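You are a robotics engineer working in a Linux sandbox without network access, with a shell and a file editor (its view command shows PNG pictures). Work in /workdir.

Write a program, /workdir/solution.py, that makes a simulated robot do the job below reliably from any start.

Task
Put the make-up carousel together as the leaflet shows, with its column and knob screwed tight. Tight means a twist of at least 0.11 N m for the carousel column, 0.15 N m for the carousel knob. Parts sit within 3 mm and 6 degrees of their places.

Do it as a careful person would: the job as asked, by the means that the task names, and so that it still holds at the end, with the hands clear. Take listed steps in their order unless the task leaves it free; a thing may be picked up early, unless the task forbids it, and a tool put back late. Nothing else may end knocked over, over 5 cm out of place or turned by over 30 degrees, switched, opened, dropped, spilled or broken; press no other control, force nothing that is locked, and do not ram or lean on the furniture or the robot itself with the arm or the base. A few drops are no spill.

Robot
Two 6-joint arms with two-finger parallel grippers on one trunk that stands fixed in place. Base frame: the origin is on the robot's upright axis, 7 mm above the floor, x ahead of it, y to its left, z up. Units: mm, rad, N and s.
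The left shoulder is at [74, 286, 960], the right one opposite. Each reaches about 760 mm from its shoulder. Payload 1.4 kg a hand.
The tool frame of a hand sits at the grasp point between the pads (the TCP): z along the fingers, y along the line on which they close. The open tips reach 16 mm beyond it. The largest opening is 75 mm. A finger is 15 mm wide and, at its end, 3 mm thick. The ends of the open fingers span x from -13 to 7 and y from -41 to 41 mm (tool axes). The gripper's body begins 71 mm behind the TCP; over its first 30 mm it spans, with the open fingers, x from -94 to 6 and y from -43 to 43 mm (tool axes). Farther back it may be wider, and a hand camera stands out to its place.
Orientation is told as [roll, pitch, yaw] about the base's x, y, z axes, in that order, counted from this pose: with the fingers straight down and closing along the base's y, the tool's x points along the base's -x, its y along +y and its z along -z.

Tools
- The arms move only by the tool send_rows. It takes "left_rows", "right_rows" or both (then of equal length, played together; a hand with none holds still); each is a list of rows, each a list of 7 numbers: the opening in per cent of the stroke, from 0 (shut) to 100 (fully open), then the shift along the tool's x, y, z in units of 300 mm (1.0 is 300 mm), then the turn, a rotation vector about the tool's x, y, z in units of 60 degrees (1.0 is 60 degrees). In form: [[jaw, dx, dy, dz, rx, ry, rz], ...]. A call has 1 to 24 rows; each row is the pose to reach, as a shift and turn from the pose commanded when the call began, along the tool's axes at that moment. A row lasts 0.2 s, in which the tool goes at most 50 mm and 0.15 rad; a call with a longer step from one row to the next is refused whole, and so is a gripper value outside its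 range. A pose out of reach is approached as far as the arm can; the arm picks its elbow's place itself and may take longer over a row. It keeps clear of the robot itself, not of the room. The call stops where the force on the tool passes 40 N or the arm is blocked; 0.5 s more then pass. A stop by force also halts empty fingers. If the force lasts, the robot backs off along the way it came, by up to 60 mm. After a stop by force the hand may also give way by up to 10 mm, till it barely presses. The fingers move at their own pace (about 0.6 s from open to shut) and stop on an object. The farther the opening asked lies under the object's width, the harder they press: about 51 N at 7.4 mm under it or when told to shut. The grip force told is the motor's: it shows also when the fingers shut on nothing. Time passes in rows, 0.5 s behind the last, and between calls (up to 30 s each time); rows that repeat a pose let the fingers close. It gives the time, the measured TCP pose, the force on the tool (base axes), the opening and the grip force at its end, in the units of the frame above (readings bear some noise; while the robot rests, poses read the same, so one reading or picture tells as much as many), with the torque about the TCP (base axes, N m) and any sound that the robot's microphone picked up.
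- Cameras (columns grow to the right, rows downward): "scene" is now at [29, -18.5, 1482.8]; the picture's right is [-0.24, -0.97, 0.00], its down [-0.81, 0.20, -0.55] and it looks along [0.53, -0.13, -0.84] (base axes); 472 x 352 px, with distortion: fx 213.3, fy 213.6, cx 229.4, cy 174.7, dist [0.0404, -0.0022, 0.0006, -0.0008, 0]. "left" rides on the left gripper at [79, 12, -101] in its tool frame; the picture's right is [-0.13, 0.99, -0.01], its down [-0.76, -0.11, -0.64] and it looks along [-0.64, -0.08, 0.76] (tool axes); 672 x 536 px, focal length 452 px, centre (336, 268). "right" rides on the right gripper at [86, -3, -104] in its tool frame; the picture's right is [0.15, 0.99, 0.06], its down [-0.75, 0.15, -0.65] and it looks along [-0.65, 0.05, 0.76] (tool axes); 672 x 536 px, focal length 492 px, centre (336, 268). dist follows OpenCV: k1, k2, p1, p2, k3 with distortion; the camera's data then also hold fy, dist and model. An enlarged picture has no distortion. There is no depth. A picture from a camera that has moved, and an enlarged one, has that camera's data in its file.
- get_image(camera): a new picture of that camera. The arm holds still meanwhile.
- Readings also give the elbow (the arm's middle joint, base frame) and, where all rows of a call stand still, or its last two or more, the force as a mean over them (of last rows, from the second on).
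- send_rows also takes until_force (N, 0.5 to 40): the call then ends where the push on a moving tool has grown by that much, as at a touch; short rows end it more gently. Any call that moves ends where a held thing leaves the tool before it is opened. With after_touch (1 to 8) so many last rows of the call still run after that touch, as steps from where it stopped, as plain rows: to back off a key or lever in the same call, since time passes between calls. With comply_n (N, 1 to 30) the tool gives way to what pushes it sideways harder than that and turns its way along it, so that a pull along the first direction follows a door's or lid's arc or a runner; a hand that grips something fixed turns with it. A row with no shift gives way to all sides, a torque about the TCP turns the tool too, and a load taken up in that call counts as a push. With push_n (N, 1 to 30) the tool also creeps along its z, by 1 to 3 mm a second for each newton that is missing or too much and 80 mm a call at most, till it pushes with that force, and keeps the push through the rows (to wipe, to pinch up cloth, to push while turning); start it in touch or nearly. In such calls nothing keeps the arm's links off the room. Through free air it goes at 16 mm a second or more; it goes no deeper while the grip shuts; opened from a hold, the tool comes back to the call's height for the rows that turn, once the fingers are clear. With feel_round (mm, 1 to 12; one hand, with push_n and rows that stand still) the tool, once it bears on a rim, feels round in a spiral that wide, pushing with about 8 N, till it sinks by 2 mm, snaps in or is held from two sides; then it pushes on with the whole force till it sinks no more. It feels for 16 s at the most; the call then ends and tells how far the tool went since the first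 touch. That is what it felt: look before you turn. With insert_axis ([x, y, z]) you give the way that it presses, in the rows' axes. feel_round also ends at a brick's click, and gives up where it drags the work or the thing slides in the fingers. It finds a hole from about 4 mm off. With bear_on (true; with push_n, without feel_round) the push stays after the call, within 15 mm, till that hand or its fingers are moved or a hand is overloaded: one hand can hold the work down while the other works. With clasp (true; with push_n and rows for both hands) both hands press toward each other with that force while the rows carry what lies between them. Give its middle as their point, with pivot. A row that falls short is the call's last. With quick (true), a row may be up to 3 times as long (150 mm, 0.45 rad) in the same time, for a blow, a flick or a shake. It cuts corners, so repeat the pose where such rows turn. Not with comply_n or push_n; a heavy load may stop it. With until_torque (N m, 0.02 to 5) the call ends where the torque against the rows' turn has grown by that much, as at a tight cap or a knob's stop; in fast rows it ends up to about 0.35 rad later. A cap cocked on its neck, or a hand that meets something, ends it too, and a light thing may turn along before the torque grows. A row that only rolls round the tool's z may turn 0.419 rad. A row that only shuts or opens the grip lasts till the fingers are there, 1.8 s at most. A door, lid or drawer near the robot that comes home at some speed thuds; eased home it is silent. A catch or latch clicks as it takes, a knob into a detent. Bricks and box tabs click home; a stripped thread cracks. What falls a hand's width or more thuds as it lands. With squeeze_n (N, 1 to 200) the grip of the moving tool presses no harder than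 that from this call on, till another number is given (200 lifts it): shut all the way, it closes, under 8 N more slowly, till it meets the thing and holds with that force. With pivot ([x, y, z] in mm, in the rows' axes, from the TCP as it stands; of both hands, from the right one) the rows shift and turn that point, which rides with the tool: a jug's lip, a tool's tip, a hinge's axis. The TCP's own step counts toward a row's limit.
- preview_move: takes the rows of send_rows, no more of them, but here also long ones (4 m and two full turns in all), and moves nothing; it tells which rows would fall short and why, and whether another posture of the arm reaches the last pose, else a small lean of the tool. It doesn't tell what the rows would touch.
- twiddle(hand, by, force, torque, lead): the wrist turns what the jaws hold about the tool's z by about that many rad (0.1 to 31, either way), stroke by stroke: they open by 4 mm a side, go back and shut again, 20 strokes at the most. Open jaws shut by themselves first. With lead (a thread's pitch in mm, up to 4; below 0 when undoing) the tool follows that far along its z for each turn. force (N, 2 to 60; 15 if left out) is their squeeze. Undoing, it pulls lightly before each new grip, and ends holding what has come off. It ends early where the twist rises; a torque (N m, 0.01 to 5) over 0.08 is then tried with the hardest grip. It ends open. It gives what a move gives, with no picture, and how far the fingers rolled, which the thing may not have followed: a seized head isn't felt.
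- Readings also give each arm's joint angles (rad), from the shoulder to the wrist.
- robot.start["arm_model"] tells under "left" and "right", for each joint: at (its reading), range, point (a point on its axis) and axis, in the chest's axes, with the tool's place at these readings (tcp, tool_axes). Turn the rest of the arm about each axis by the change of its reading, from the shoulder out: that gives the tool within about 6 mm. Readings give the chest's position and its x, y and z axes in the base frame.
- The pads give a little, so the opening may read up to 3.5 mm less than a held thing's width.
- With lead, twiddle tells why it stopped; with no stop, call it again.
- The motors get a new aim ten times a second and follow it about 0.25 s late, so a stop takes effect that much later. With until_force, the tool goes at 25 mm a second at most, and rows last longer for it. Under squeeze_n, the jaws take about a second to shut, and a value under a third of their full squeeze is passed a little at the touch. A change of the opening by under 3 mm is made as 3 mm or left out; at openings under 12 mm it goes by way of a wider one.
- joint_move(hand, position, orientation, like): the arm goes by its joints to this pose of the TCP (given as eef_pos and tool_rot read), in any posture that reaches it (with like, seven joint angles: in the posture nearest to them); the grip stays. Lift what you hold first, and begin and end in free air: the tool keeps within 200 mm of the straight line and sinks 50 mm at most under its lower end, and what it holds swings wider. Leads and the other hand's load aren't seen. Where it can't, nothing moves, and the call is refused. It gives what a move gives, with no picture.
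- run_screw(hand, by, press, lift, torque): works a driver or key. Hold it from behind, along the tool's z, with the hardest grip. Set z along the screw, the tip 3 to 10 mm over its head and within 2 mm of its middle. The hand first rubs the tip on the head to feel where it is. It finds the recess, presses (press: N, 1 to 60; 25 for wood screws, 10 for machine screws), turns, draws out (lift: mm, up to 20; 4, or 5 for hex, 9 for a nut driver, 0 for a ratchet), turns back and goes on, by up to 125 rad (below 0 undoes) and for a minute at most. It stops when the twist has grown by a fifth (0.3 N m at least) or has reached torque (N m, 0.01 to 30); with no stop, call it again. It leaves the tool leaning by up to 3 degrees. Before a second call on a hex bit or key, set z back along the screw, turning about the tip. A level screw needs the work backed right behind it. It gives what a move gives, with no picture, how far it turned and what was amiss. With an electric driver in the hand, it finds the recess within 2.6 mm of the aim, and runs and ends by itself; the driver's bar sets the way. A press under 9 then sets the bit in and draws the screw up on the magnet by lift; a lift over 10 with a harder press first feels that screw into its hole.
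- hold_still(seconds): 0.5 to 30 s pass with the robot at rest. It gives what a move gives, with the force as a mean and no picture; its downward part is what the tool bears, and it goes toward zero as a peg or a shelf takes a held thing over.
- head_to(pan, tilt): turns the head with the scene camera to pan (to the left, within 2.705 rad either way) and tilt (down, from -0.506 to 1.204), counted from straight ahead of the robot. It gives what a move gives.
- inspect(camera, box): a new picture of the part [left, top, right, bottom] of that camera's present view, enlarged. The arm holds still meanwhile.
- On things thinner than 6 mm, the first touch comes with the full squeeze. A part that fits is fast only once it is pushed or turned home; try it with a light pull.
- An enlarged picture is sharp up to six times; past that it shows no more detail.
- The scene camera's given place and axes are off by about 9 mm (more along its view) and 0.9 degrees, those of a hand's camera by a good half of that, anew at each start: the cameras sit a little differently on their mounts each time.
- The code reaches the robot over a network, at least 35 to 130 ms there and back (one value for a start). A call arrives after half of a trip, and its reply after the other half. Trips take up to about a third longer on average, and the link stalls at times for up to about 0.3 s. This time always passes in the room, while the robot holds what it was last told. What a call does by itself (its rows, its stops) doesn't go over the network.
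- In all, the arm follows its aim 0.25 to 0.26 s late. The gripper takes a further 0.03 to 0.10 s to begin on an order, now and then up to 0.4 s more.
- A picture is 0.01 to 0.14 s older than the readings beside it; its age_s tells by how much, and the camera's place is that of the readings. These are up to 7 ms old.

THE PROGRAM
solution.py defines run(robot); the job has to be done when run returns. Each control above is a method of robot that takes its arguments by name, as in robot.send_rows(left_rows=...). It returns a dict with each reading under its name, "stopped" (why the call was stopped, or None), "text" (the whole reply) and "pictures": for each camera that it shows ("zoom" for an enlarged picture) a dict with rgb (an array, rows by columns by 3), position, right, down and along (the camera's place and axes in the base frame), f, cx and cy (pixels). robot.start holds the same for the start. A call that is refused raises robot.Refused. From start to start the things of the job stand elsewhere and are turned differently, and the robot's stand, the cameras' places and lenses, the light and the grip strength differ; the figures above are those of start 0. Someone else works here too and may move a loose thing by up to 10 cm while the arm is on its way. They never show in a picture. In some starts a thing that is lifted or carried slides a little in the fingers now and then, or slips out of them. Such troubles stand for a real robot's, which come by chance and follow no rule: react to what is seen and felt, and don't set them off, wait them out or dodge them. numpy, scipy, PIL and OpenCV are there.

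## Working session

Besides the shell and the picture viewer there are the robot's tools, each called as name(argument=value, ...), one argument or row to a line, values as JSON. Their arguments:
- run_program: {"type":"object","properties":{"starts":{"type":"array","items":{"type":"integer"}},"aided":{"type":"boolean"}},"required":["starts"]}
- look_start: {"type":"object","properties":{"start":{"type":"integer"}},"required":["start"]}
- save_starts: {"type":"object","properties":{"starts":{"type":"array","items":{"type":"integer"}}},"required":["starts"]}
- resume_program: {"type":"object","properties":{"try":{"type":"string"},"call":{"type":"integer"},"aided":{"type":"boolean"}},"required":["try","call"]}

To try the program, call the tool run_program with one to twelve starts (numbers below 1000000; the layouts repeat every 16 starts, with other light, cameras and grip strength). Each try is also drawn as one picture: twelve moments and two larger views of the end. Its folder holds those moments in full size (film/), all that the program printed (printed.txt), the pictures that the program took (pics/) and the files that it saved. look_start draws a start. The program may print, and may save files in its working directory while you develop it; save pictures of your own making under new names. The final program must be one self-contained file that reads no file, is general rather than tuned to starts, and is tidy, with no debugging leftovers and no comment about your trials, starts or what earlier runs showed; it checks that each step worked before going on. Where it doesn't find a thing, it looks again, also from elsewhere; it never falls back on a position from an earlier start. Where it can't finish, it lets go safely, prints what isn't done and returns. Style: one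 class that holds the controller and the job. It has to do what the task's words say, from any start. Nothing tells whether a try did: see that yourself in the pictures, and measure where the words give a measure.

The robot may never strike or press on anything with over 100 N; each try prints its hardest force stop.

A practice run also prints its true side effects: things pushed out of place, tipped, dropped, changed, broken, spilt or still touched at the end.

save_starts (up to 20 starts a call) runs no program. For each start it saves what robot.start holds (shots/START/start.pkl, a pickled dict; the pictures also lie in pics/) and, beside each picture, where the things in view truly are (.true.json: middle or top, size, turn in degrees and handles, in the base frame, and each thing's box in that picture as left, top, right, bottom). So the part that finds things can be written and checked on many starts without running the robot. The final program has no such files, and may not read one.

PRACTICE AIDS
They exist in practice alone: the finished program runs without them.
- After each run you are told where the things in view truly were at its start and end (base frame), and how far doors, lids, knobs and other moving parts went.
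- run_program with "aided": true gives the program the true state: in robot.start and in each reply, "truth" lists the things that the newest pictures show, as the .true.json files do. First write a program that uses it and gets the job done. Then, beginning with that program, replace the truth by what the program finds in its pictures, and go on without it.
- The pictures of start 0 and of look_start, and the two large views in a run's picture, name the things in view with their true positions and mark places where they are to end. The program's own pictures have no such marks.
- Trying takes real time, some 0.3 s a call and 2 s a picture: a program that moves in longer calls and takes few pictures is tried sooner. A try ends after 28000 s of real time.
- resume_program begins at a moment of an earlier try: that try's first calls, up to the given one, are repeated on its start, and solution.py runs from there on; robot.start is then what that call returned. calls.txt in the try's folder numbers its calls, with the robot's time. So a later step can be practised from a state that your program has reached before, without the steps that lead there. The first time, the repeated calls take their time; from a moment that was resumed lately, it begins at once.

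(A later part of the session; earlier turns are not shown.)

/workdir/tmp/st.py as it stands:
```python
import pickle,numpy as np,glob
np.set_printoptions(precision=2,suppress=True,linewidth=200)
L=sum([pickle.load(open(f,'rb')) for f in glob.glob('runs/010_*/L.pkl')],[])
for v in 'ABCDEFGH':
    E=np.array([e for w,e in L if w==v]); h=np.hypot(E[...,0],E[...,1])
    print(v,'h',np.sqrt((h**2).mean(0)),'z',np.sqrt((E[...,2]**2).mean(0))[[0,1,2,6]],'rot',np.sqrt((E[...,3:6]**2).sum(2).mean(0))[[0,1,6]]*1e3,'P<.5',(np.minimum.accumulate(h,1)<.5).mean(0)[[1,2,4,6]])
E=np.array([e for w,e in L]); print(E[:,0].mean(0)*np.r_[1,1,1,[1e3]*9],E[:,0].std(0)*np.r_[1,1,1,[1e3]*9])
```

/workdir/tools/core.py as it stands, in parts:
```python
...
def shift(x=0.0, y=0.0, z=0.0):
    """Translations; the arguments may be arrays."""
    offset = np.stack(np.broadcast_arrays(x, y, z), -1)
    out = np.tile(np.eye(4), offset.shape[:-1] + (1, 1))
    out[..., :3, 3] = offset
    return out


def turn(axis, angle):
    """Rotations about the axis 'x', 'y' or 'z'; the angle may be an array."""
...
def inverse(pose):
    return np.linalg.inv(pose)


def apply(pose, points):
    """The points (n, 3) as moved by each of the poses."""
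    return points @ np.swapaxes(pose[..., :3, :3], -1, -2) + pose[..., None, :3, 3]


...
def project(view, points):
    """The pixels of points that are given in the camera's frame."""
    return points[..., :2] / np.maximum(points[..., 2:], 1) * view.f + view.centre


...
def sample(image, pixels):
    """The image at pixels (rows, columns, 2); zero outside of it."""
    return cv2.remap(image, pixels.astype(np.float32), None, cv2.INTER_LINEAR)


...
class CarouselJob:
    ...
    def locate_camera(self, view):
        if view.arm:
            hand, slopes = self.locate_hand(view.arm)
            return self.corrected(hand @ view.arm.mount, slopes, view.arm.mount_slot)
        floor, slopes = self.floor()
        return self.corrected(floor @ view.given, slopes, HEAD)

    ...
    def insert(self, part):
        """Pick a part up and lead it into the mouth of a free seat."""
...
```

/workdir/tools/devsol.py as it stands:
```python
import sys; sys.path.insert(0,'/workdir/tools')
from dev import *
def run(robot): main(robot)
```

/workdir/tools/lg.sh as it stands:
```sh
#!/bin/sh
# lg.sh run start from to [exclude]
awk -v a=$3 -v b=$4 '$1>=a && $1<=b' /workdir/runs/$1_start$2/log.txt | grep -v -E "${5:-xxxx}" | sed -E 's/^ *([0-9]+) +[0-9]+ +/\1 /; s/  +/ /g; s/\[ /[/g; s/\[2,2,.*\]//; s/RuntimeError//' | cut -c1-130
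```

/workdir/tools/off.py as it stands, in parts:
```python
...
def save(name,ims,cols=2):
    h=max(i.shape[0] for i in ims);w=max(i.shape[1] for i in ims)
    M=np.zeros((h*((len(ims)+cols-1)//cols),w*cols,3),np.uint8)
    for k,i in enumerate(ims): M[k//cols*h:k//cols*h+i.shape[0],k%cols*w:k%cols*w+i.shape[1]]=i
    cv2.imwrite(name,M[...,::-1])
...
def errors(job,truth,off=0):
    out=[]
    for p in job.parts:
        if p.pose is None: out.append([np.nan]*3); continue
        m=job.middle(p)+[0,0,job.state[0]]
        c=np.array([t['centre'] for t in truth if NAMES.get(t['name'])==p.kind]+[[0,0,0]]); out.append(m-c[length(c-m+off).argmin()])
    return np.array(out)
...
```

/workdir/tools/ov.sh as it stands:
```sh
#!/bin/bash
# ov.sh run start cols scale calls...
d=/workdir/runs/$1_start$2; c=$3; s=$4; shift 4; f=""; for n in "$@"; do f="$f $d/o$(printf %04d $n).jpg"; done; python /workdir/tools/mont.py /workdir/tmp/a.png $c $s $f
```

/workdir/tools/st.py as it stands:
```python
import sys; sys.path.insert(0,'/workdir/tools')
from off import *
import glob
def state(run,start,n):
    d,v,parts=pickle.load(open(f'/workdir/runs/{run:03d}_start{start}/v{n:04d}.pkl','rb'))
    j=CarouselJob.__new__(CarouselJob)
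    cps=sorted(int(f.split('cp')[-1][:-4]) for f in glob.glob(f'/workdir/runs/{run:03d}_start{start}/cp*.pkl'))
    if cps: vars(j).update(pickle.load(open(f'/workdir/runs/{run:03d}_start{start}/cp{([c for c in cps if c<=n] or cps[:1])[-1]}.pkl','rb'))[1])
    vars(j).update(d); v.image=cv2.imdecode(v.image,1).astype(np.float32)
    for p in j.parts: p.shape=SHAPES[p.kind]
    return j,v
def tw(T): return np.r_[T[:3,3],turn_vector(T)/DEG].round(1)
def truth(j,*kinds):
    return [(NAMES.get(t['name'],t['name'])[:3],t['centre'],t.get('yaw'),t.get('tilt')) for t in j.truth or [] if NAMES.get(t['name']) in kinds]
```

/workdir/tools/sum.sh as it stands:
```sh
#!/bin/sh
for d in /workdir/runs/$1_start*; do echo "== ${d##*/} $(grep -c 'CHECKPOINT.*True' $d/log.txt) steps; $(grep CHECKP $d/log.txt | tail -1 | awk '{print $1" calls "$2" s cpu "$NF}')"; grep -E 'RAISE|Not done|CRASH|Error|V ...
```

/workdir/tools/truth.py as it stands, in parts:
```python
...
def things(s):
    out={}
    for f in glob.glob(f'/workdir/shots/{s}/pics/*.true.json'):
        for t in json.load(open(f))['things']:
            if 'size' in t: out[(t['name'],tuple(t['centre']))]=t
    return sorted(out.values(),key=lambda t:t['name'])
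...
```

```bash
cd /workdir && awk '$1>=54' runs/018_start6/log.txt | cut -c1-900
```

```text
  54   83  TEXT ['left hand out of reach, approached as far as the arm can: row 1 (row 1: joint 6 at its end (1 is at the shoulder); short by 39.0 mm and 0.14 rad)', "left joints allow a turn about the tool's z of: [4.363, 0.0]", 'stops so far: 1, the hardest at 44 N'] None  [array([ 0.16, -0.69,  2.16,  1.04,  0.19, -2.05]), array([-1.13,  0.14,  1.3 ,  1.68,  0.  ,  0.02])] [array([ 1.15,  0.22,  1.25,  1.63, -0.03, -0.03]), array([-1.12,  0.24,  1.23,  1.68, -0.  ,  0.  ])]
  60   83  look H  foo55 rin51 low69 div78 div76 div76 div74 div58 div52 col72 upp72 kno62 cup82 cup81 cup78
  60   83 calibrate left
  61   85  TEXT ['left hand out of reach, approached as far as the arm can: row 1 (row 1: joint 6 at its end (1 is at the shoulder); short by 39.0 mm and 0.14 rad)', "left joints allow a turn about the tool's z of: [4.363, 0.0]", 'stops so far: 1, the hardest at 44 N'] None  [array([ 0.17, -0.68,  2.15,  1.04,  0.2 , -2.05]), array([-1.13,  0.14,  1.3 ,  1.68,  0.  ,  0.02])] [array([ 1.15,  0.23,  1.25,  1.63, -0.03, -0.02]), array([-1.12,  0.24,  1.23,  1.68, -0.  ,  0.  ])]
  62   86  TEXT ["left joints allow a turn about the tool's z of: [4.014, -0.349]", 'stops so far: 1, the hardest at 44 N'] None  [array([ 0.28, -0.57,  2.17,  0.93,  0.34, -1.69]), array([-1.13,  0.14,  1.3 ,  1.68,  0.  ,  0.02])] [array([-0.13,  0.33,  1.44,  1.28,  0.01, -0.17]), array([-1.12,  0.24,  1.23,  1.68, -0.  ,  0.  ])]
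  63   86  look l 0.5  low69 cup80 cup81 cup81
  64   88  TEXT ['left hand out of reach, approached as far as the arm can: row 3 (row 3: joint 6 at its end (1 is at the shoulder); short by 7.0 mm and 0.14 rad)', "left joints allow a turn about the tool's z of: [4.363, 0.0]", 'stops so far: 1, the hardest at 44 N'] None  [array([ 0.19, -0.74,  2.25,  0.92,  0.22, -2.05]), array([-1.13,  0.14,  1.3 ,  1.68,  0.  ,  0.02])] [array([-0.17,  0.45,  1.35,  1.31, -0.01,  0.06]), array([-1.12,  0.24,  1.23,  1.68, -0.  ,  0.  ])]
  65   88  look l 0.2  low70 cup79 cup79 cup81
  66   89  TEXT ['left hand out of reach, approached as far as the arm can: row 1 (row 1: joint 6 at its end (1 is at the shoulder); short by 38.0 mm and 0.087 rad)', "left joints allow a turn about the tool's z of: [4.363, 0.0]", 'stops so far: 1, the hardest at 44 N'] None  [array([ 0.14, -0.74,  2.21,  0.97,  0.18, -2.05]), array([-1.13,  0.14,  1.3 ,  1.68,  0.  ,  0.02])] [array([ 0.74, -0.37,  2.69,  0.13,  0.6 , -1.95]), array([-1.12,  0.24,  1.23,  1.68, -0.  ,  0.  ])]
  67   93  TEXT ["left joints allow a turn about the tool's z of: [2.094, -2.094]", 'stops so far: 1, the hardest at 44 N'] None  [array([ 0.18, -0.35,  1.79,  1.11,  0.09, -0.02]), array([-1.13,  0.14,  1.3 ,  1.68,  0.  ,  0.02])] [array([-0.46, -0.42,  2.51,  0.33, -0.25,  0.27]), array([-1.12,  0.24,  1.23,  1.68, -0.  ,  0.  ])]
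  68   93  look l 0.9  rin74 low66 cup76 cup84
  69   96  TEXT ["left hand out of reach, approached as far as the arm can: row 13 (row 13: the arm would meet the robot's body; short by 7.0 mm and 0.087 rad)", "left joints allow a turn about the tool's z of: [1.92, 0.0]", 'stops so far: 1, the hardest at 44 N'] None  [array([ 0.7 , -1.02,  2.27,  1.49,  0.61, -1.29]), array([-1.13,  0.14,  1.3 ,  1.68,  0.  ,  0.02])] [array([-0.93, -0.19,  2.69, -0.09, -0.58,  1.94]), array([-1.12,  0.24,  1.23,  1.68, -0.  ,  0.  ])]
  70   98  TEXT ["left joints allow a turn about the tool's z of: [4.189, -0.349]", 'stops so far: 1, the hardest at 44 N'] None  [array([-0.79, -0.92,  2.41,  0.95, -0.36, -1.7 ]), array([-1.13,  0.14,  1.3 ,  1.68,  0.  ,  0.02])] [array([ 0.4 , -0.21,  1.92,  0.95,  0.22,  0.8 ]), array([-1.12,  0.24,  1.23,  1.68, -0.  ,  0.  ])]
  71   98  look l 1.5  foo73 rin71 low62 kno70 cup65 cup62
  72  101  TEXT ['left hand out of reach, approached as far as the arm can: row 8 (row 8: joint 6 at its end (1 is at the shoulder); short by 17.0 mm and 0.122 rad)', "left joints allow a turn about the tool's z of: [4.538, 0.0]", 'stops so far: 1, the hardest at 44 N'] None  [array([ 0.05, -0.89,  2.15,  1.1 ,  0.1 , -2.05]), array([-1.13,  0.14,  1.3 ,  1.68,  0.  ,  0.02])] [array([ 0.72, -0.01,  2.12,  0.72,  0.41,  1.99]), array([-1.12,  0.24,  1.23,  1.68, -0.  ,  0.  ])]
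  73  106  TEXT ["left joints allow a turn about the tool's z of: [0.698, 0.0]", 'stops so far: 1, the hardest at 44 N'] None  [array([0.12, 0.43, 0.72, 1.76, 0.15, 1.23]), array([-1.13,  0.14,  1.3 ,  1.68,  0.  ,  0.02])] [array([-0.7 , -0.43,  2.13,  1.1 , -0.44, -0.93]), array([-1.12,  0.24,  1.23,  1.68, -0.  ,  0.  ])]
  74  107  TEXT ['left hand out of reach, approached as far as the arm can: row 1 (row 1: joint 4 at its end (1 is at the shoulder); short by 7.0 mm and 0.017 rad)', "left joints allow a turn about the tool's z of: [0.698, 0.0]", 'stops so far: 1, the hardest at 44 N'] None  [array([0.11, 0.43, 0.71, 1.77, 0.14, 1.24]), array([-1.13,  0.14,  1.3 ,  1.68,  0.  ,  0.02])] [array([-1.05,  0.84,  1.21,  1.53, -0.78,  1.49]), array([-1.12,  0.24,  1.23,  1.68, -0.  ,  0.  ])]
  75  107  look l 1.1  foo74 rin58 low71 col64 upp58 kno69 cup60 cup71
  76  111  TEXT ["left hand out of reach, approached as far as the arm can: row 14 (row 14: the arm would meet the robot's body; short by 26.0 mm and 0.122 rad)", "left joints allow a turn about the tool's z of: [0.0, -0.698]", 'stops so far: 1, the hardest at 44 N'] None  [array([1.59, 0.21, 2.14, 1.33, 0.95, 1.37]), array([-1.13,  0.14,  1.3 ,  1.68,  0.  ,  0.02])] [array([-1.07,  0.84,  1.2 ,  1.53, -0.78,  1.51]), array([-1.12,  0.24,  1.23,  1.68, -0.  ,  0.  ])]
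  77  112  TEXT ["left hand out of reach, approached as far as the arm can: row 1 (row 1: the arm would meet the robot's body; short by 7.0 mm and 0.122 rad)", "left joints allow a turn about the tool's z of: [0.0, -0.698]", 'stops so far: 1, the hardest at 44 N'] None  [array([1.59, 0.22, 2.14, 1.33, 0.95, 1.36]), array([-1.13,  0.14,  1.3 ,  1.68,  0.  ,  0.02])] [array([0.37, 0.55, 0.89, 1.71, 0.35, 0.27]), array([-1.12,  0.24,  1.23,  1.68, -0.  ,  0.  ])]
  78  112  look l 0.0  low!0 cup!1 cup!0 cup!0
  79  113  TEXT ['left hand out of reach, approached as far as the arm can: row 4 (row 4: joint 6 at its end (1 is at the shoulder); short by 4.0 mm and 0.052 rad)', "left joints allow a turn about the tool's z of: [0.0, -2.967]", 'stops so far: 1, the hardest at 44 N'] None  [array([1.58, 0.46, 1.9 , 1.6 , 1.04, 2.04]), array([-1.13,  0.14,  1.3 ,  1.68,  0.  ,  0.02])] [array([ 0.84,  0.77,  1.24,  1.6 ,  0.73, -1.54]), array([-1.12,  0.24,  1.23,  1.68, -0.  ,  0.  ])]
  80  115  TEXT ["left joints allow a turn about the tool's z of: [0.524, -3.665]", 'stops so far: 1, the hardest at 44 N'] None  [array([1.77, 0.09, 1.94, 1.49, 1.09, 1.45]), array([-1.13,  0.14,  1.3 ,  1.68,  0.  ,  0.02])] [array([1.31, 0.22, 1.56, 1.53, 0.32, 0.47]), array([-1.12,  0.24,  1.23,  1.68, -0.  ,  0.  ])]
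  80  115 calibrate right
  81  119  TEXT ["right joints allow a turn about the tool's z of: [2.094, -2.094]", 'stops so far: 1, the hardest at 44 N'] None  [array([1.77, 0.09, 1.94, 1.49, 1.09, 1.45]), array([0.54, 0.71, 1.12, 1.07, 0.03, 0.02])] [array([ 1.15,  0.23,  1.25,  1.63, -0.02, -0.02]), array([-1.12,  0.24,  1.23,  1.68, -0.  ,  0.  ])]
  82  119  look r 0.9  foo64 low67 col62 kno55 cup69
  83  124  TEXT ["right joints allow a turn about the tool's z of: [0.175, -4.014]", 'stops so far: 1, the hardest at 44 N'] None  [array([1.77, 0.09, 1.94, 1.49, 1.09, 1.45]), array([-0.23,  0.93,  1.08,  0.48, -0.59,  1.87])] [array([ 1.15,  0.23,  1.25,  1.63, -0.02, -0.02]), array([ 0.53,  0.69,  1.13,  1.08, -0.03, -0.01])]
  84  124  look r 0.6  div43 col76 upp74
  85  130  TEXT ["right joints allow a turn about the tool's z of: [2.443, -1.745]", 'stops so far: 1, the hardest at 44 N'] None  [array([1.77, 0.09, 1.94, 1.49, 1.09, 1.45]), array([ 0.72,  1.07,  0.73,  1.09,  0.31, -0.36])] [array([ 1.15,  0.23,  1.25,  1.63, -0.02, -0.02]), array([-0.23,  0.97,  1.04,  0.49, -0.65,  1.88])]
  86  133  TEXT ["right joints allow a turn about the tool's z of: [0.175, -0.349]", 'stops so far: 1, the hardest at 44 N'] None  [array([1.77, 0.09, 1.94, 1.49, 1.09, 1.45]), array([ 1.25,  1.21,  0.45,  1.5 ,  0.77, -1.62])] [array([ 1.15,  0.23,  1.25,  1.63, -0.02, -0.02]), array([ 0.73,  1.02,  0.79,  1.08,  0.27, -0.38])]
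  87  133  look r 0.8  foo66 kno65 cup81 cup82
  88  139  TEXT ["right joints allow a turn about the tool's z of: [1.047, -3.142]", 'stops so far: 1, the hardest at 44 N'] None  [array([1.77, 0.09, 1.94, 1.49, 1.09, 1.45]), array([1.07, 0.77, 0.84, 1.19, 0.46, 1.02])] [array([ 1.15,  0.23,  1.25,  1.63, -0.02, -0.02]), array([ 1.26,  1.07,  0.63,  1.41,  0.75, -1.64])]
  89  141  TEXT ["right joints allow a turn about the tool's z of: [0.0, -2.618]", 'stops so far: 1, the hardest at 44 N'] None  [array([1.77, 0.09, 1.94, 1.49, 1.09, 1.45]), array([1.2 , 0.73, 1.29, 0.87, 0.41, 1.99])] [array([ 1.15,  0.23,  1.25,  1.63, -0.02, -0.02]), array([1.07, 0.67, 0.92, 1.16, 0.42, 1.01])]
  90  141  look r 1.4  foo72 low68 kno71 cup67 cup71
  91  147  TEXT ["right joints allow a turn about the tool's z of: [4.014, 0.0]", 'stops so far: 1, the hardest at 44 N'] None  [array([1.77, 0.09, 1.94, 1.49, 1.09, 1.45]), array([ 0.21,  1.04,  0.87,  0.58,  0.64, -1.91])] [array([ 1.15,  0.23,  1.25,  1.63, -0.02, -0.02]), array([1.2 , 0.66, 1.35, 0.84, 0.38, 1.98])]
  92  148  TEXT ["right joints allow a turn about the tool's z of: [4.014, 0.0]", 'stops so far: 1, the hardest at 44 N'] None  [array([1.77, 0.09, 1.94, 1.49, 1.09, 1.45]), array([ 0.19,  1.04,  0.87,  0.56,  0.64, -1.96])] [array([ 1.15,  0.23,  1.25,  1.63, -0.02, -0.02]), array([ 0.2 ,  1.03,  0.87,  0.59,  0.59, -1.9 ])]
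  93  148  look r 0.5  upp72
  94  153  TEXT ["right joints allow a turn about the tool's z of: [0.873, -3.142]", 'stops so far: 1, the hardest at 44 N'] None  [array([1.77, 0.09, 1.94, 1.49, 1.09, 1.45]), array([ 0.52,  0.61,  1.58,  0.46, -0.48,  1.02])] [array([ 1.15,  0.23,  1.25,  1.63, -0.02, -0.02]), array([ 0.19,  1.03,  0.86,  0.58,  0.59, -1.95])]
  95  155  TEXT ["right joints allow a turn about the tool's z of: [0.349, -3.84]", 'stops so far: 1, the hardest at 44 N'] None  [array([1.77, 0.09, 1.94, 1.49, 1.09, 1.45]), array([ 0.57,  0.58,  1.74,  0.35, -0.73,  1.63])] [array([ 1.15,  0.23,  1.25,  1.63, -0.02, -0.02]), array([ 0.51,  0.56,  1.61,  0.46, -0.54,  1.01])]
  96  155  look r 1.1  low75 kno64 cup80 cup56 cup62
  97  160  TEXT ["right joints allow a turn about the tool's z of: [2.094, -2.094]", 'stops so far: 1, the hardest at 44 N'] None  [array([1.77, 0.09, 1.94, 1.49, 1.09, 1.45]), array([-1.13,  0.15,  1.3 ,  1.66, -0.  ,  0.02])] [array([ 1.15,  0.23,  1.25,  1.63, -0.02, -0.02]), array([ 0.57,  0.55,  1.77,  0.35, -0.79,  1.63])]
  97  160 survey
  98  161  TEXT ['left hand out of reach, approached as far as the arm can: row 3 (row 3: joint 4, 6 at its end (1 is at the shoulder); short by 10.0 mm and 0.175 rad)', "left joints allow a turn about the tool's z of: [0.0, -4.189]", 'stops so far: 1, the hardest at 44 N'] None  [array([1.81, 0.35, 1.92, 1.76, 1.18, 2.03]), array([-1.13,  0.15,  1.3 ,  1.66, -0.  ,  0.02])] [array([ 1.15,  0.23,  1.25,  1.63, -0.02, -0.02]), array([-1.13,  0.24,  1.24,  1.68, -0.  , -0.  ])]
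 104  161  look H  foo56 rin51 low68 div78 div78 div76 div75 div58 div52 col72 upp72 kno63 cup82 cup80 cup77
 104  161 CHECKPOINT prepare () True cpu 11
 104  161 place_foot
 104  161  take foot #1
 104  161   pick foot view #2
 104  161    reach_for left foot [-4.2  2.4 41.2] 43.14
 105  163     TEXT ['left hand out of reach, approached as far as the arm can: row 1 (row 1: joint 4, 6 at its end (1 is at the shoulder); short by 9.0 mm and 0.122 rad)', "left joints allow a turn about the tool's z of: [0.0, -4.189]", 'stops so far: 1, the hardest at 44 N'] None  [array([1.81, 0.37, 1.92, 1.77, 1.18, 2.06]), array([-1.13,  0.15,  1.3 ,  1.66, -0.  ,  0.02])] [array([ 1.14,  0.22,  1.25,  1.63, -0.02, -0.03]), array([-1.13,  0.24,  1.24,  1.68, -0.  , -0.  ])]
 106  166     TEXT ["left joints allow a turn about the tool's z of: [2.443, -1.745]", 'stops so far: 1, the hardest at 44 N'] None  [array([-0.15, -0.8 ,  1.92,  0.65, -0.42, -0.31]), array([-1.13,  0.15,  1.3 ,  1.66, -0.  ,  0.02])] [array([0.25, 0.83, 0.99, 1.38, 0.39, 0.64]), array([-1.13,  0.24,  1.24,  1.68, -0.  , -0.  ])]
 107  166     look l 0.0 
 108  166     look H  foo57
 109  172     TEXT ["left joints allow a turn about the tool's z of: [2.269, -1.745]", 'stops so far: 1, the hardest at 44 N'] None  [array([-0.43, -0.12,  1.82,  0.52, -0.32, -0.27]), array([-1.13,  0.15,  1.3 ,  1.66, -0.  ,  0.02])] [array([-0.58,  1.09,  0.49,  1.18, -0.03, -0.09]), array([-1.13,  0.24,  1.24,  1.68, -0.  , -0.  ])]
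 110  177     TEXT ["left joints allow a turn about the tool's z of: [2.094, -1.92]", 'stops so far: 1, the hardest at 44 N'] None  [array([-0.53,  0.95,  0.71,  1.01, -0.06, -0.1 ]), array([-1.13,  0.15,  1.3 ,  1.66, -0.  ,  0.02])] [array([-0.83,  1.33,  0.6 ,  1.27,  0.19,  0.03]), array([-1.13,  0.24,  1.24,  1.68, -0.  , -0.  ])]
 111  178     TEXT ["left hand out of reach, approached as far as the arm can: row 4 (row 4: the arm can't take that pose from this posture; short by 7.0 mm and 0.017 rad)", "left joints allow a turn about the tool's z of: [0.524, -0.349]", 'stops so far: 1, the hardest at 44 N'] None  [array([-0.54,  1.32,  0.09,  1.33, -0.03, -0.06]), array([-1.13,  0.15,  1.3 ,  1.66, -0.  ,  0.02])] [array([-1.16,  2.23, -0.54,  1.94,  0.48,  0.19]), array([-1.13,  0.24,  1.24,  1.68, -0.  , -0.  ])]
 112  179     TEXT ["left hand out of reach, approached as far as the arm can: row 1 (row 1: the arm can't take that pose from this posture; short by 19.0 mm and 0.017 rad)", "left joints allow a turn about the tool's z of: [0.524, -0.349]", 'stops so far: 1, the hardest at 44 N'] None  [array([-0.55,  1.31,  0.11,  1.31, -0.03, -0.06]), array([-1.13,  0.15,  1.3 ,  1.66, -0.  ,  0.02])] [array([-1.22,  2.39, -0.77,  2.07,  0.53,  0.23]), array([-1.13,  0.24,  1.24,  1.68, -0.  , -0.  ])]
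 113  180     TEXT ["left hand out of reach, approached as far as the arm can: row 1 (row 1: the arm can't take that pose from this posture; short by 18.0 mm and 0.017 rad)", "left joints allow a turn about the tool's z of: [2.094, -1.92]", 'stops so far: 1, the hardest at 44 N'] None  [array([-0.55,  1.33,  0.08,  1.33, -0.02, -0.06]), array([-1.13,  0.15,  1.3 ,  1.66, -0.  ,  0.02])] [array([-1.3 ,  2.42, -0.76,  2.02,  0.58,  0.18]), array([-1.13,  0.24,  1.24,  1.68, -0.  , -0.  ])]
 114  181     TEXT ["left hand out of reach, approached as far as the arm can: row 1 (row 1: the arm can't take that pose from this posture; short by 15.0 mm and 0.0 rad)", "left joints allow a turn about the tool's z of: [2.094, -1.92]", 'stops so far: 1, the hardest at 44 N'] None  [array([-0.55,  1.31,  0.13,  1.29, -0.02, -0.06]), array([-1.13,  0.15,  1.3 ,  1.66, -0.  ,  0.02])] [array([-1.38,  2.43, -0.74,  1.96,  0.63,  0.13]), array([-1.13,  0.24,  1.24,  1.68, -0.  , -0.  ])]
< truncated lines 60-514 >
...9  532  bring_over divider #3 55.91
 440  536   TEXT ["right joints allow a turn about the tool's z of: [2.967, -1.222]", 'stops so far: 2, the hardest at 44 N'] None  [array([ 1.15,  0.24,  1.25,  1.63, -0.02, -0.02]), array([ 0.65,  0.97,  0.66,  1.19, -0.38, -0.83])] [array([ 1.15,  0.23,  1.25,  1.63, -0.03, -0.02]), array([-0.24,  0.28,  1.87,  0.52, -0.13, -0.15])]
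 441  536  look r 1.4  low70 div*68 div61 div57 cup59 cup58
 442  536  look H  div*77(1.2,0d) low69
 443  538  TEXT ["right joints allow a turn about the tool's z of: [2.967, -1.222]", 'stops so far: 2, the hardest at 44 N'] None  [array([ 1.15,  0.24,  1.25,  1.64, -0.02, -0.02]), array([ 0.66,  0.94,  0.77,  1.1 , -0.42, -0.83])] [array([ 1.15,  0.23,  1.25,  1.63, -0.03, -0.02]), array([ 0.65,  0.91,  0.74,  1.16, -0.43, -0.84])]
 444  538  TEXT ["right joints allow a turn about the tool's z of: [2.967, -1.222]", 'stops so far: 2, the hardest at 44 N'] None  [array([ 1.15,  0.24,  1.25,  1.64, -0.02, -0.02]), array([ 0.66,  0.94,  0.76,  1.11, -0.42, -0.83])] [array([ 1.15,  0.23,  1.25,  1.63, -0.03, -0.02]), array([ 0.67,  0.88,  0.84,  1.08, -0.46, -0.84])]
 445  539  TEXT ["right joints allow a turn about the tool's z of: [2.967, -1.222]", 'stops so far: 2, the hardest at 44 N'] None  [array([ 1.15,  0.24,  1.25,  1.64, -0.02, -0.02]), array([ 0.67,  0.95,  0.73,  1.13, -0.42, -0.83])] [array([ 1.15,  0.23,  1.25,  1.63, -0.03, -0.02]), array([ 0.67,  0.88,  0.82,  1.1 , -0.46, -0.84])]
 446  540  TEXT ["right joints allow a turn about the tool's z of: [2.967, -1.222]", 'stops so far: 2, the hardest at 44 N'] None  [array([ 1.15,  0.24,  1.25,  1.64, -0.02, -0.02]), array([ 0.66,  0.94,  0.77,  1.11, -0.42, -0.83])] [array([ 1.15,  0.23,  1.25,  1.63, -0.03, -0.02]), array([ 0.67,  0.89,  0.79,  1.12, -0.46, -0.84])]
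 447  541  TEXT ["right joints allow a turn about the tool's z of: [2.967, -1.222]", 'stops so far: 2, the hardest at 44 N'] None  [array([ 1.15,  0.24,  1.25,  1.64, -0.02, -0.02]), array([ 0.66,  0.95,  0.73,  1.14, -0.42, -0.83])] [array([ 1.15,  0.23,  1.25,  1.63, -0.03, -0.02]), array([ 0.67,  0.88,  0.83,  1.09, -0.46, -0.84])]
 448  542  TEXT ["right joints allow a turn about the tool's z of: [2.967, -1.222]", 'stops so far: 2, the hardest at 44 N'] None  [array([ 1.15,  0.24,  1.25,  1.64, -0.02, -0.02]), array([ 0.66,  0.95,  0.73,  1.14, -0.42, -0.83])] [array([ 1.15,  0.23,  1.25,  1.63, -0.03, -0.02]), array([ 0.66,  0.89,  0.78,  1.12, -0.46, -0.84])]
 449  542  TEXT ["right joints allow a turn about the tool's z of: [2.967, -1.222]", 'stops so far: 2, the hardest at 44 N'] None  [array([ 1.15,  0.24,  1.25,  1.64, -0.02, -0.02]), array([ 0.66,  0.95,  0.74,  1.13, -0.42, -0.83])] [array([ 1.15,  0.23,  1.25,  1.63, -0.03, -0.02]), array([ 0.67,  0.89,  0.79,  1.12, -0.46, -0.84])]
 450  543  TEXT ["right joints allow a turn about the tool's z of: [2.967, -1.222]", 'stops so far: 2, the hardest at 44 N'] None  [array([ 1.15,  0.24,  1.25,  1.64, -0.02, -0.02]), array([ 0.66,  0.94,  0.77,  1.11, -0.42, -0.83])] [array([ 1.15,  0.23,  1.25,  1.63, -0.03, -0.02]), array([ 0.67,  0.89,  0.82,  1.1 , -0.46, -0.84])]
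 451  544  TEXT ["right joints allow a turn about the tool's z of: [2.967, -1.222]", 'stops so far: 2, the hardest at 44 N'] None  [array([ 1.15,  0.24,  1.25,  1.64, -0.02, -0.02]), array([ 0.67,  0.95,  0.75,  1.12, -0.42, -0.83])] [array([ 1.15,  0.23,  1.25,  1.63, -0.03, -0.02]), array([ 0.67,  0.88,  0.83,  1.09, -0.46, -0.84])]
 451  544  settled 8 [-1.4  0.9 -0.8] 0.6d lag [-9.  4. 16.] room 0.55
 452  544  look r 0.2  low73 div*62 div58 cup60
 453  544  look H  div*80 low68
 454  545  TEXT ["right joints allow a turn about the tool's z of: [2.967, -1.222]", 'stops so far: 2, the hardest at 44 N'] None  [array([ 1.15,  0.24,  1.25,  1.64, -0.02, -0.02]), array([ 0.66,  0.94,  0.78,  1.08, -0.42, -0.83])] [array([ 1.15,  0.23,  1.25,  1.63, -0.03, -0.02]), array([ 0.67,  0.89,  0.8 ,  1.11, -0.46, -0.84])]
 455  546  TEXT ["right joints allow a turn about the tool's z of: [2.967, -1.222]", 'stops so far: 2, the hardest at 44 N'] None  [array([ 1.15,  0.24,  1.25,  1.64, -0.02, -0.02]), array([ 0.67,  0.94,  0.81,  1.06, -0.42, -0.83])] [array([ 1.15,  0.23,  1.25,  1.63, -0.03, -0.02]), array([ 0.67,  0.89,  0.84,  1.06, -0.46, -0.83])]
 456  547  TEXT ["right joints allow a turn about the tool's z of: [2.967, -1.222]", 'stops so far: 2, the hardest at 44 N'] None  [array([ 1.15,  0.24,  1.25,  1.64, -0.02, -0.02]), array([ 0.66,  0.94,  0.81,  1.06, -0.42, -0.83])] [array([ 1.15,  0.23,  1.25,  1.63, -0.03, -0.02]), array([ 0.66,  0.88,  0.86,  1.05, -0.46, -0.84])]
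 457  548  TEXT ["right joints allow a turn about the tool's z of: [2.967, -1.222]", 'stops so far: 2, the hardest at 44 N'] None  [array([ 1.15,  0.24,  1.25,  1.64, -0.02, -0.02]), array([ 0.66,  0.94,  0.81,  1.06, -0.42, -0.83])] [array([ 1.15,  0.23,  1.25,  1.63, -0.03, -0.02]), array([ 0.66,  0.89,  0.85,  1.05, -0.46, -0.84])]
 458  549  TEXT ["right joints allow a turn about the tool's z of: [2.967, -1.222]", 'stops so far: 2, the hardest at 44 N'] None  [array([ 1.15,  0.24,  1.25,  1.64, -0.02, -0.02]), array([ 0.66,  0.94,  0.8 ,  1.07, -0.42, -0.83])] [array([ 1.15,  0.23,  1.25,  1.63, -0.03, -0.02]), array([ 0.66,  0.89,  0.85,  1.06, -0.46, -0.84])]
 458  549  settled 4 [-1.4  0.7 -0.2] 0.0d lag [-6.  2. 17.] room 0.60
 459  551  TEXT ["right joints allow a turn about the tool's z of: [2.967, -1.222]", 'stops so far: 2, the hardest at 44 N'] None  [array([ 1.15,  0.24,  1.25,  1.64, -0.02, -0.02]), array([ 0.66,  0.93,  0.84,  1.03, -0.42, -0.83])] [array([ 1.15,  0.23,  1.25,  1.63, -0.03, -0.02]), array([ 0.66,  0.89,  0.84,  1.07, -0.46, -0.84])]
 459  551  offset insert [-0.7 -0.5 23.6  0.4  0.2  0. ]
 459  551  wiggle right 3
 460  556   TEXT ["right joints allow a turn about the tool's z of: [2.967, -1.222]", 'stops so far: 2, the hardest at 44 N'] None  [array([ 1.15,  0.24,  1.25,  1.64, -0.02, -0.02]), array([ 0.66,  0.93,  0.85,  1.02, -0.42, -0.84])] [array([ 1.15,  0.23,  1.25,  1.63, -0.03, -0.02]), array([ 0.65,  0.89,  0.89,  1.02, -0.47, -0.85])]
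 460  556  offset insert [-0.7  0.1 21.8  0.5  0.4  0.3]
 460  556  wiggle right 6
 461  562   TEXT ["right joints allow a turn about the tool's z of: [2.967, -1.222]", 'stops so far: 2, the hardest at 44 N'] None  [array([ 1.15,  0.24,  1.25,  1.64, -0.02, -0.02]), array([ 0.66,  0.93,  0.84,  1.03, -0.43, -0.84])] [array([ 1.15,  0.23,  1.25,  1.63, -0.03, -0.02]), array([ 0.65,  0.89,  0.89,  1.02, -0.47, -0.85])]
 461  562  offset insert [-1.8  0.5 23.6  0.4  0.6  0.3]
 462  563  TEXT ["right joints allow a turn about the tool's z of: [2.967, -1.222]", 'stops so far: 2, the hardest at 44 N'] None  [array([ 1.15,  0.24,  1.25,  1.64, -0.02, -0.02]), array([ 0.65,  0.93,  0.78,  1.11, -0.42, -0.84])] [array([ 1.15,  0.23,  1.25,  1.63, -0.03, -0.02]), array([ 0.65,  0.89,  0.89,  1.02, -0.47, -0.85])]
 463  563  look r 0.5  low72 div*61 div58 div49 cup64
 464  563  look H  div*73 low68
 465  564  TEXT ["right joints allow a turn about the tool's z of: [2.967, -1.222]", 'stops so far: 2, the hardest at 44 N'] None  [array([ 1.15,  0.24,  1.25,  1.64, -0.02, -0.02]), array([ 0.66,  0.93,  0.75,  1.12, -0.41, -0.83])] [array([ 1.15,  0.23,  1.25,  1.63, -0.03, -0.02]), array([ 0.65,  0.88,  0.82,  1.11, -0.46, -0.85])]
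 466  565  TEXT ["right joints allow a turn about the tool's z of: [2.967, -1.222]", 'stops so far: 2, the hardest at 44 N'] None  [array([ 1.15,  0.24,  1.25,  1.64, -0.02, -0.02]), array([ 0.66,  0.93,  0.79,  1.09, -0.41, -0.83])] [array([ 1.15,  0.23,  1.25,  1.63, -0.03, -0.02]), array([ 0.66,  0.88,  0.81,  1.11, -0.45, -0.84])]
 467  566  TEXT ["right joints allow a turn about the tool's z of: [2.967, -1.222]", 'stops so far: 2, the hardest at 44 N'] None  [array([ 1.15,  0.24,  1.25,  1.64, -0.02, -0.02]), array([ 0.66,  0.93,  0.79,  1.09, -0.41, -0.82])] [array([ 1.15,  0.23,  1.25,  1.63, -0.03, -0.02]), array([ 0.66,  0.87,  0.85,  1.07, -0.45, -0.83])]
 468  567  TEXT ["right joints allow a turn about the tool's z of: [2.967, -1.222]", 'stops so far: 2, the hardest at 44 N'] None  [array([ 1.15,  0.24,  1.25,  1.64, -0.02, -0.02]), array([ 0.66,  0.93,  0.77,  1.1 , -0.41, -0.83])] [array([ 1.15,  0.23,  1.25,  1.63, -0.03, -0.02]), array([ 0.67,  0.87,  0.84,  1.08, -0.45, -0.83])]
 469  568  TEXT ["right joints allow a turn about the tool's z of: [2.967, -1.222]", 'stops so far: 2, the hardest at 44 N'] None  [array([ 1.15,  0.24,  1.25,  1.64, -0.02, -0.02]), array([ 0.67,  0.93,  0.8 ,  1.09, -0.41, -0.82])] [array([ 1.15,  0.23,  1.25,  1.63, -0.03, -0.02]), array([ 0.67,  0.88,  0.83,  1.09, -0.45, -0.83])]
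 470  568  TEXT ["right joints allow a turn about the tool's z of: [2.967, -1.222]", 'stops so far: 2, the hardest at 44 N'] None  [array([ 1.15,  0.24,  1.25,  1.64, -0.02, -0.02]), array([ 0.67,  0.93,  0.77,  1.1 , -0.41, -0.82])] [array([ 1.15,  0.23,  1.25,  1.63, -0.03, -0.02]), array([ 0.67,  0.87,  0.85,  1.07, -0.45, -0.83])]
 470  568  settled 5 [0.5 0.5 2. ] 0.6d lag [-9.  2. 13.] room 0.57
 471  568  look r 0.3  low71 div*64 div58 cup63
 472  568  look H  div*77 low66
 473  570  TEXT ["right joints allow a turn about the tool's z of: [2.967, -1.222]", 'stops so far: 2, the hardest at 44 N'] None  [array([ 1.15,  0.24,  1.25,  1.64, -0.02, -0.02]), array([ 0.67,  0.93,  0.8 ,  1.07, -0.41, -0.83])] [array([ 1.15,  0.23,  1.25,  1.63, -0.03, -0.02]), array([ 0.67,  0.87,  0.83,  1.09, -0.45, -0.83])]
 474  571  TEXT ["right joints allow a turn about the tool's z of: [2.967, -1.222]", 'stops so far: 2, the hardest at 44 N'] None  [array([ 1.15,  0.24,  1.25,  1.64, -0.02, -0.02]), array([ 0.67,  0.93,  0.81,  1.06, -0.41, -0.83])] [array([ 1.15,  0.23,  1.25,  1.63, -0.03, -0.02]), array([ 0.67,  0.89,  0.85,  1.06, -0.45, -0.84])]
 475  571  TEXT ["right joints allow a turn about the tool's z of: [2.967, -1.222]", 'stops so far: 2, the hardest at 44 N'] None  [array([ 1.15,  0.24,  1.25,  1.64, -0.02, -0.02]), array([ 0.67,  0.93,  0.81,  1.06, -0.41, -0.83])] [array([ 1.15,  0.23,  1.25,  1.63, -0.03, -0.02]), array([ 0.67,  0.89,  0.87,  1.04, -0.45, -0.84])]
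 475  571  settled 2 [-0.1 -0.  -0.6] 0.6d lag [-10.   0.   9.] room 0.61
 476  574  TEXT ["right joints allow a turn about the tool's z of: [2.967, -1.222]", 'stops so far: 2, the hardest at 44 N'] None  [array([ 1.15,  0.24,  1.25,  1.64, -0.02, -0.02]), array([ 0.66,  0.93,  0.86,  1.01, -0.41, -0.84])] [array([ 1.15,  0.23,  1.25,  1.63, -0.03, -0.02]), array([ 0.67,  0.89,  0.88,  1.04, -0.45, -0.84])]
 476  574  offset insert [ 0.6 -1.  17.7  0.7 -0.1  0.3]
 476  574  offset lay_on [ 0.6 -1.  17.7  0.7 -0.1  0.3]
 477  576  TEXT ["right joints allow a turn about the tool's z of: [2.967, -1.222]", 'stops so far: 2, the hardest at 44 N'] None  [array([ 1.15,  0.24,  1.25,  1.64, -0.02, -0.02]), array([ 0.66,  0.95,  0.9 ,  0.95, -0.41, -0.84])] [array([ 1.15,  0.23,  1.25,  1.63, -0.03, -0.02]), array([ 0.66,  0.89,  0.93,  0.99, -0.46, -0.85])]
 477  576  offset lay_on [ 0.5 -0.8 -0.2  0.8  0.1  0.3]
 477  576  let_go divider [445.9  59.   30.9] [2,2,3,0.04,0.04,0.04] lower tier
 478  577   TEXT ["right joints allow a turn about the tool's z of: [2.967, -1.222]", 'stops so far: 2, the hardest at 44 N'] None  [array([ 1.15,  0.24,  1.25,  1.64, -0.02, -0.02]), array([ 0.66,  0.98,  0.85,  0.99, -0.4 , -0.83])] [array([ 1.15,  0.23,  1.25,  1.63, -0.03, -0.02]), array([ 0.66,  0.92,  0.97,  0.92, -0.46, -0.85])]
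 479  579   TEXT ["right joints allow a turn about the tool's z of: [2.967, -1.222]", 'stops so far: 2, the hardest at 44 N'] None  [array([ 1.15,  0.24,  1.25,  1.64, -0.02, -0.02]), array([ 0.66,  0.98,  0.85,  0.99, -0.41, -0.82])] [array([ 1.15,  0.23,  1.25,  1.63, -0.03, -0.02]), array([ 0.66,  0.95,  0.9 ,  0.95, -0.41, -0.84])]
 480  580   TEXT ["right joints allow a turn about the tool's z of: [2.967, -1.222]", 'stops so far: 2, the hardest at 44 N'] None  [array([ 1.15,  0.24,  1.25,  1.64, -0.02, -0.02]), array([ 0.66,  0.96,  0.72,  1.14, -0.38, -0.84])] [array([ 1.15,  0.23,  1.25,  1.63, -0.03, -0.02]), array([ 0.66,  0.95,  0.9 ,  0.95, -0.41, -0.84])]
 481  582   TEXT ["right joints allow a turn about the tool's z of: [2.967, -1.222]", 'stops so far: 2, the hardest at 44 N'] None  [array([ 1.15,  0.24,  1.25,  1.64, -0.02, -0.02]), array([ 0.66,  0.96,  0.73,  1.14, -0.38, -0.83])] [array([ 1.15,  0.23,  1.25,  1.63, -0.03, -0.02]), array([ 0.66,  0.9 ,  0.78,  1.13, -0.41, -0.84])]
 482  582   look r 0.8  low71 div64 div56 div55 cup68 cup67 cup64
 482  582  check_seat divider right 0
 482  582   offset sits [ 0.3 -0.2 -0.2  0.1 -0.2  0.6]
 482  582 CHECKPOINT lay_on ('divider',) True cpu 28
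 482  582 lay_on divider
 482  582  take divider #2
 482  582   tow divider
 482  582    RAISE RuntimeError('the divider is out of reach')
 482  582 recover
 482  582  survey
 483  587   TEXT ["right joints allow a turn about the tool's z of: [2.094, -2.094]", 'stops so far: 2, the hardest at 44 N'] None  [array([ 1.15,  0.24,  1.25,  1.64, -0.02, -0.02]), array([-1.13,  0.15,  1.31,  1.65,  0.  ,  0.02])] [array([ 1.15,  0.23,  1.25,  1.63, -0.03, -0.02]), array([ 0.66,  0.9 ,  0.78,  1.13, -0.41, -0.84])]
 489  587   look H  low72 div72 div73 div68 div66 div55(4.6,19d) div49(4.2,15d) col72 upp72 kno61 cup79 cup79 cup77
 489  587 lay_on divider
 489  587  take divider #2
 489  587   tow divider
 489  587    RAISE RuntimeError('the divider is out of reach')
 489  587 recover
 489  587  survey
 495  587   look H  low72 div69 div73 div69 div66 div57(6.1,0d) div52(3.7,0d) col72 upp72 kno61 cup80 cup79 cup77
 495  587 lay_on divider
 495  587  take divider #2
 495  587   tow divider
 495  587    RAISE RuntimeError('the divider is out of reach')
 495  587 recover
 495  587  survey
 501  587   look H  low72 div69 div74 div68 div67 div60 div52 col72 upp72 kno61 cup79 cup79 cup77
 501  587 lay_on divider
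 501  587  take divider #2
 501  587   tow divider
 501  587    RAISE RuntimeError('the divider is out of reach')
 501  587 recover
 501  587  survey
 507  587   look H  low72 div69 div74 div68 div66 div59 div50 col72 upp72 kno61 cup80 cup79 cup77
 507  587 lay_on divider
 507  587  take divider #2
 507  587   tow divider
 507  587    RAISE RuntimeError('the divider is out of reach')
 507  587 recover
 507  587  survey
 513  587   look H  low72 div69 div74 div67 div66 div59 div53 col71 upp72 kno62 cup80 cup79 cup77
 513  587 lay_on divider
 513  587  take divider #2
 513  587   tow divider
 513  587    RAISE RuntimeError('the divider is out of reach')
 513  587 CHECKPOINT lay_on ('divider',) False cpu 31
 513  587 survey
 519  587  look H  low72 div69 div73 div68 div66 div60 div53 col72 upp72 kno62 cup80 cup79 cup77
 519  587 CHECKPOINT survey () True cpu 31
```

```bash
cd /workdir
cp tools/devsol.py solution.py; cat > tmp/h.py <<'E'
import sys; sys.path.insert(0,'tools')
from st import *
ims=[]
for n in (298,303):
    j,v=state(17,9,n)
    off=np.nanmedian(errors(j,j.truth)[[j.parts.index(j.upper)]],0) if n==298 else off
    H=shift(416+off[0],-366+off[1])@turn('z',-67*DEG); C=inverse(j.locate_camera(v)[0])
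    for z in (8,22.4):
        y,x=np.mgrid[-36:36:1/7,-108:108:1/7]; P=np.dstack([x,y,z+0*x])*j.scale
        im=np.ascontiguousarray((sample(v.image,project(v,apply(C@H,P)))*1.5).clip(0,255).astype(np.uint8))
        for k in range(-100,101,10): cv2.line(im,((k+108)*7,0),((k+108)*7,25),(0,255,0)); cv2.putText(im,str(k),((k+108)*7+2,12),0,.4,(0,0,255))
        for k in range(-30,31,10): cv2.line(im,(0,(k+36)*7),(25,(k+36)*7),(0,255,0))
        ims.append(im)
save('tmp/a.png',[ims[1],ims[2]],1); print(j.scale)
E
sed -i 's/j.parts.index(j.upper)/10/' tmp/h.py; python tmp/h.py; python - <<'E'
import sys; sys.path.insert(0,'tools')
from truth import *
import numpy as np
for s in range(16):
    T=things(s); H=[t for t in T if 'holder' in t['name']]
    if not H: continue
    h=H[0]; sc=[t for t in T if 'foot' in t['name']][0]['size'][0]/144; a=np.radians(h['yaw']); R=np.array([[np.cos(a),np.sin(a)],[-np.sin(a),np.cos(a)]])
    print(s,(np.array(h['size'])/sc).round(1),sorted([(*(R@(np.array(t['centre'])-h['centre'])[:2]/sc).round().astype(int).tolist(),int((t['yaw']-h['yaw'])%180-90)) for t in T if 'carousel div' in t['name']]))
E
```

```text
1.0259224358433083
0 [200.1  59.8  22.4] [(-94, -14, -2), (-41, 3, -6), (-16, 0, 0), (4, 3, -8), (51, -1, 0), (74, -2, -9)]
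2 [199.3  59.5  21.9] [(-94, -2, -5), (-64, -23, -11), (-37, 14, 15), (5, 8, 8), (38, -24, -2), (70, 3, -3)]
3 [199.5  59.7  21.6] [(-72, -14, -1), (-50, 0, 0), (-25, -19, 2), (2, -19, -6), (62, -12, 2), (98, -9, -9)]
9 [200.4  60.3  22.4] [(-94, -18, 13), (-62, -19, 6), (-17, 0, 0), (17, 0, 0), (41, -3, 6), (76, 20, -15)]
11 [199.7  59.5  22.1] [(-84, 0, 0), (-42, -27, -7), (0, -12, -2), (17, 0, 0), (39, 1, -9)]
13 [200.4  60.3  22.4] [(-86, 0, 0), (-37, -6, -5), (-4, 2, -7), (17, 0, 0), (39, -20, 5), (85, 0, 0)]
```

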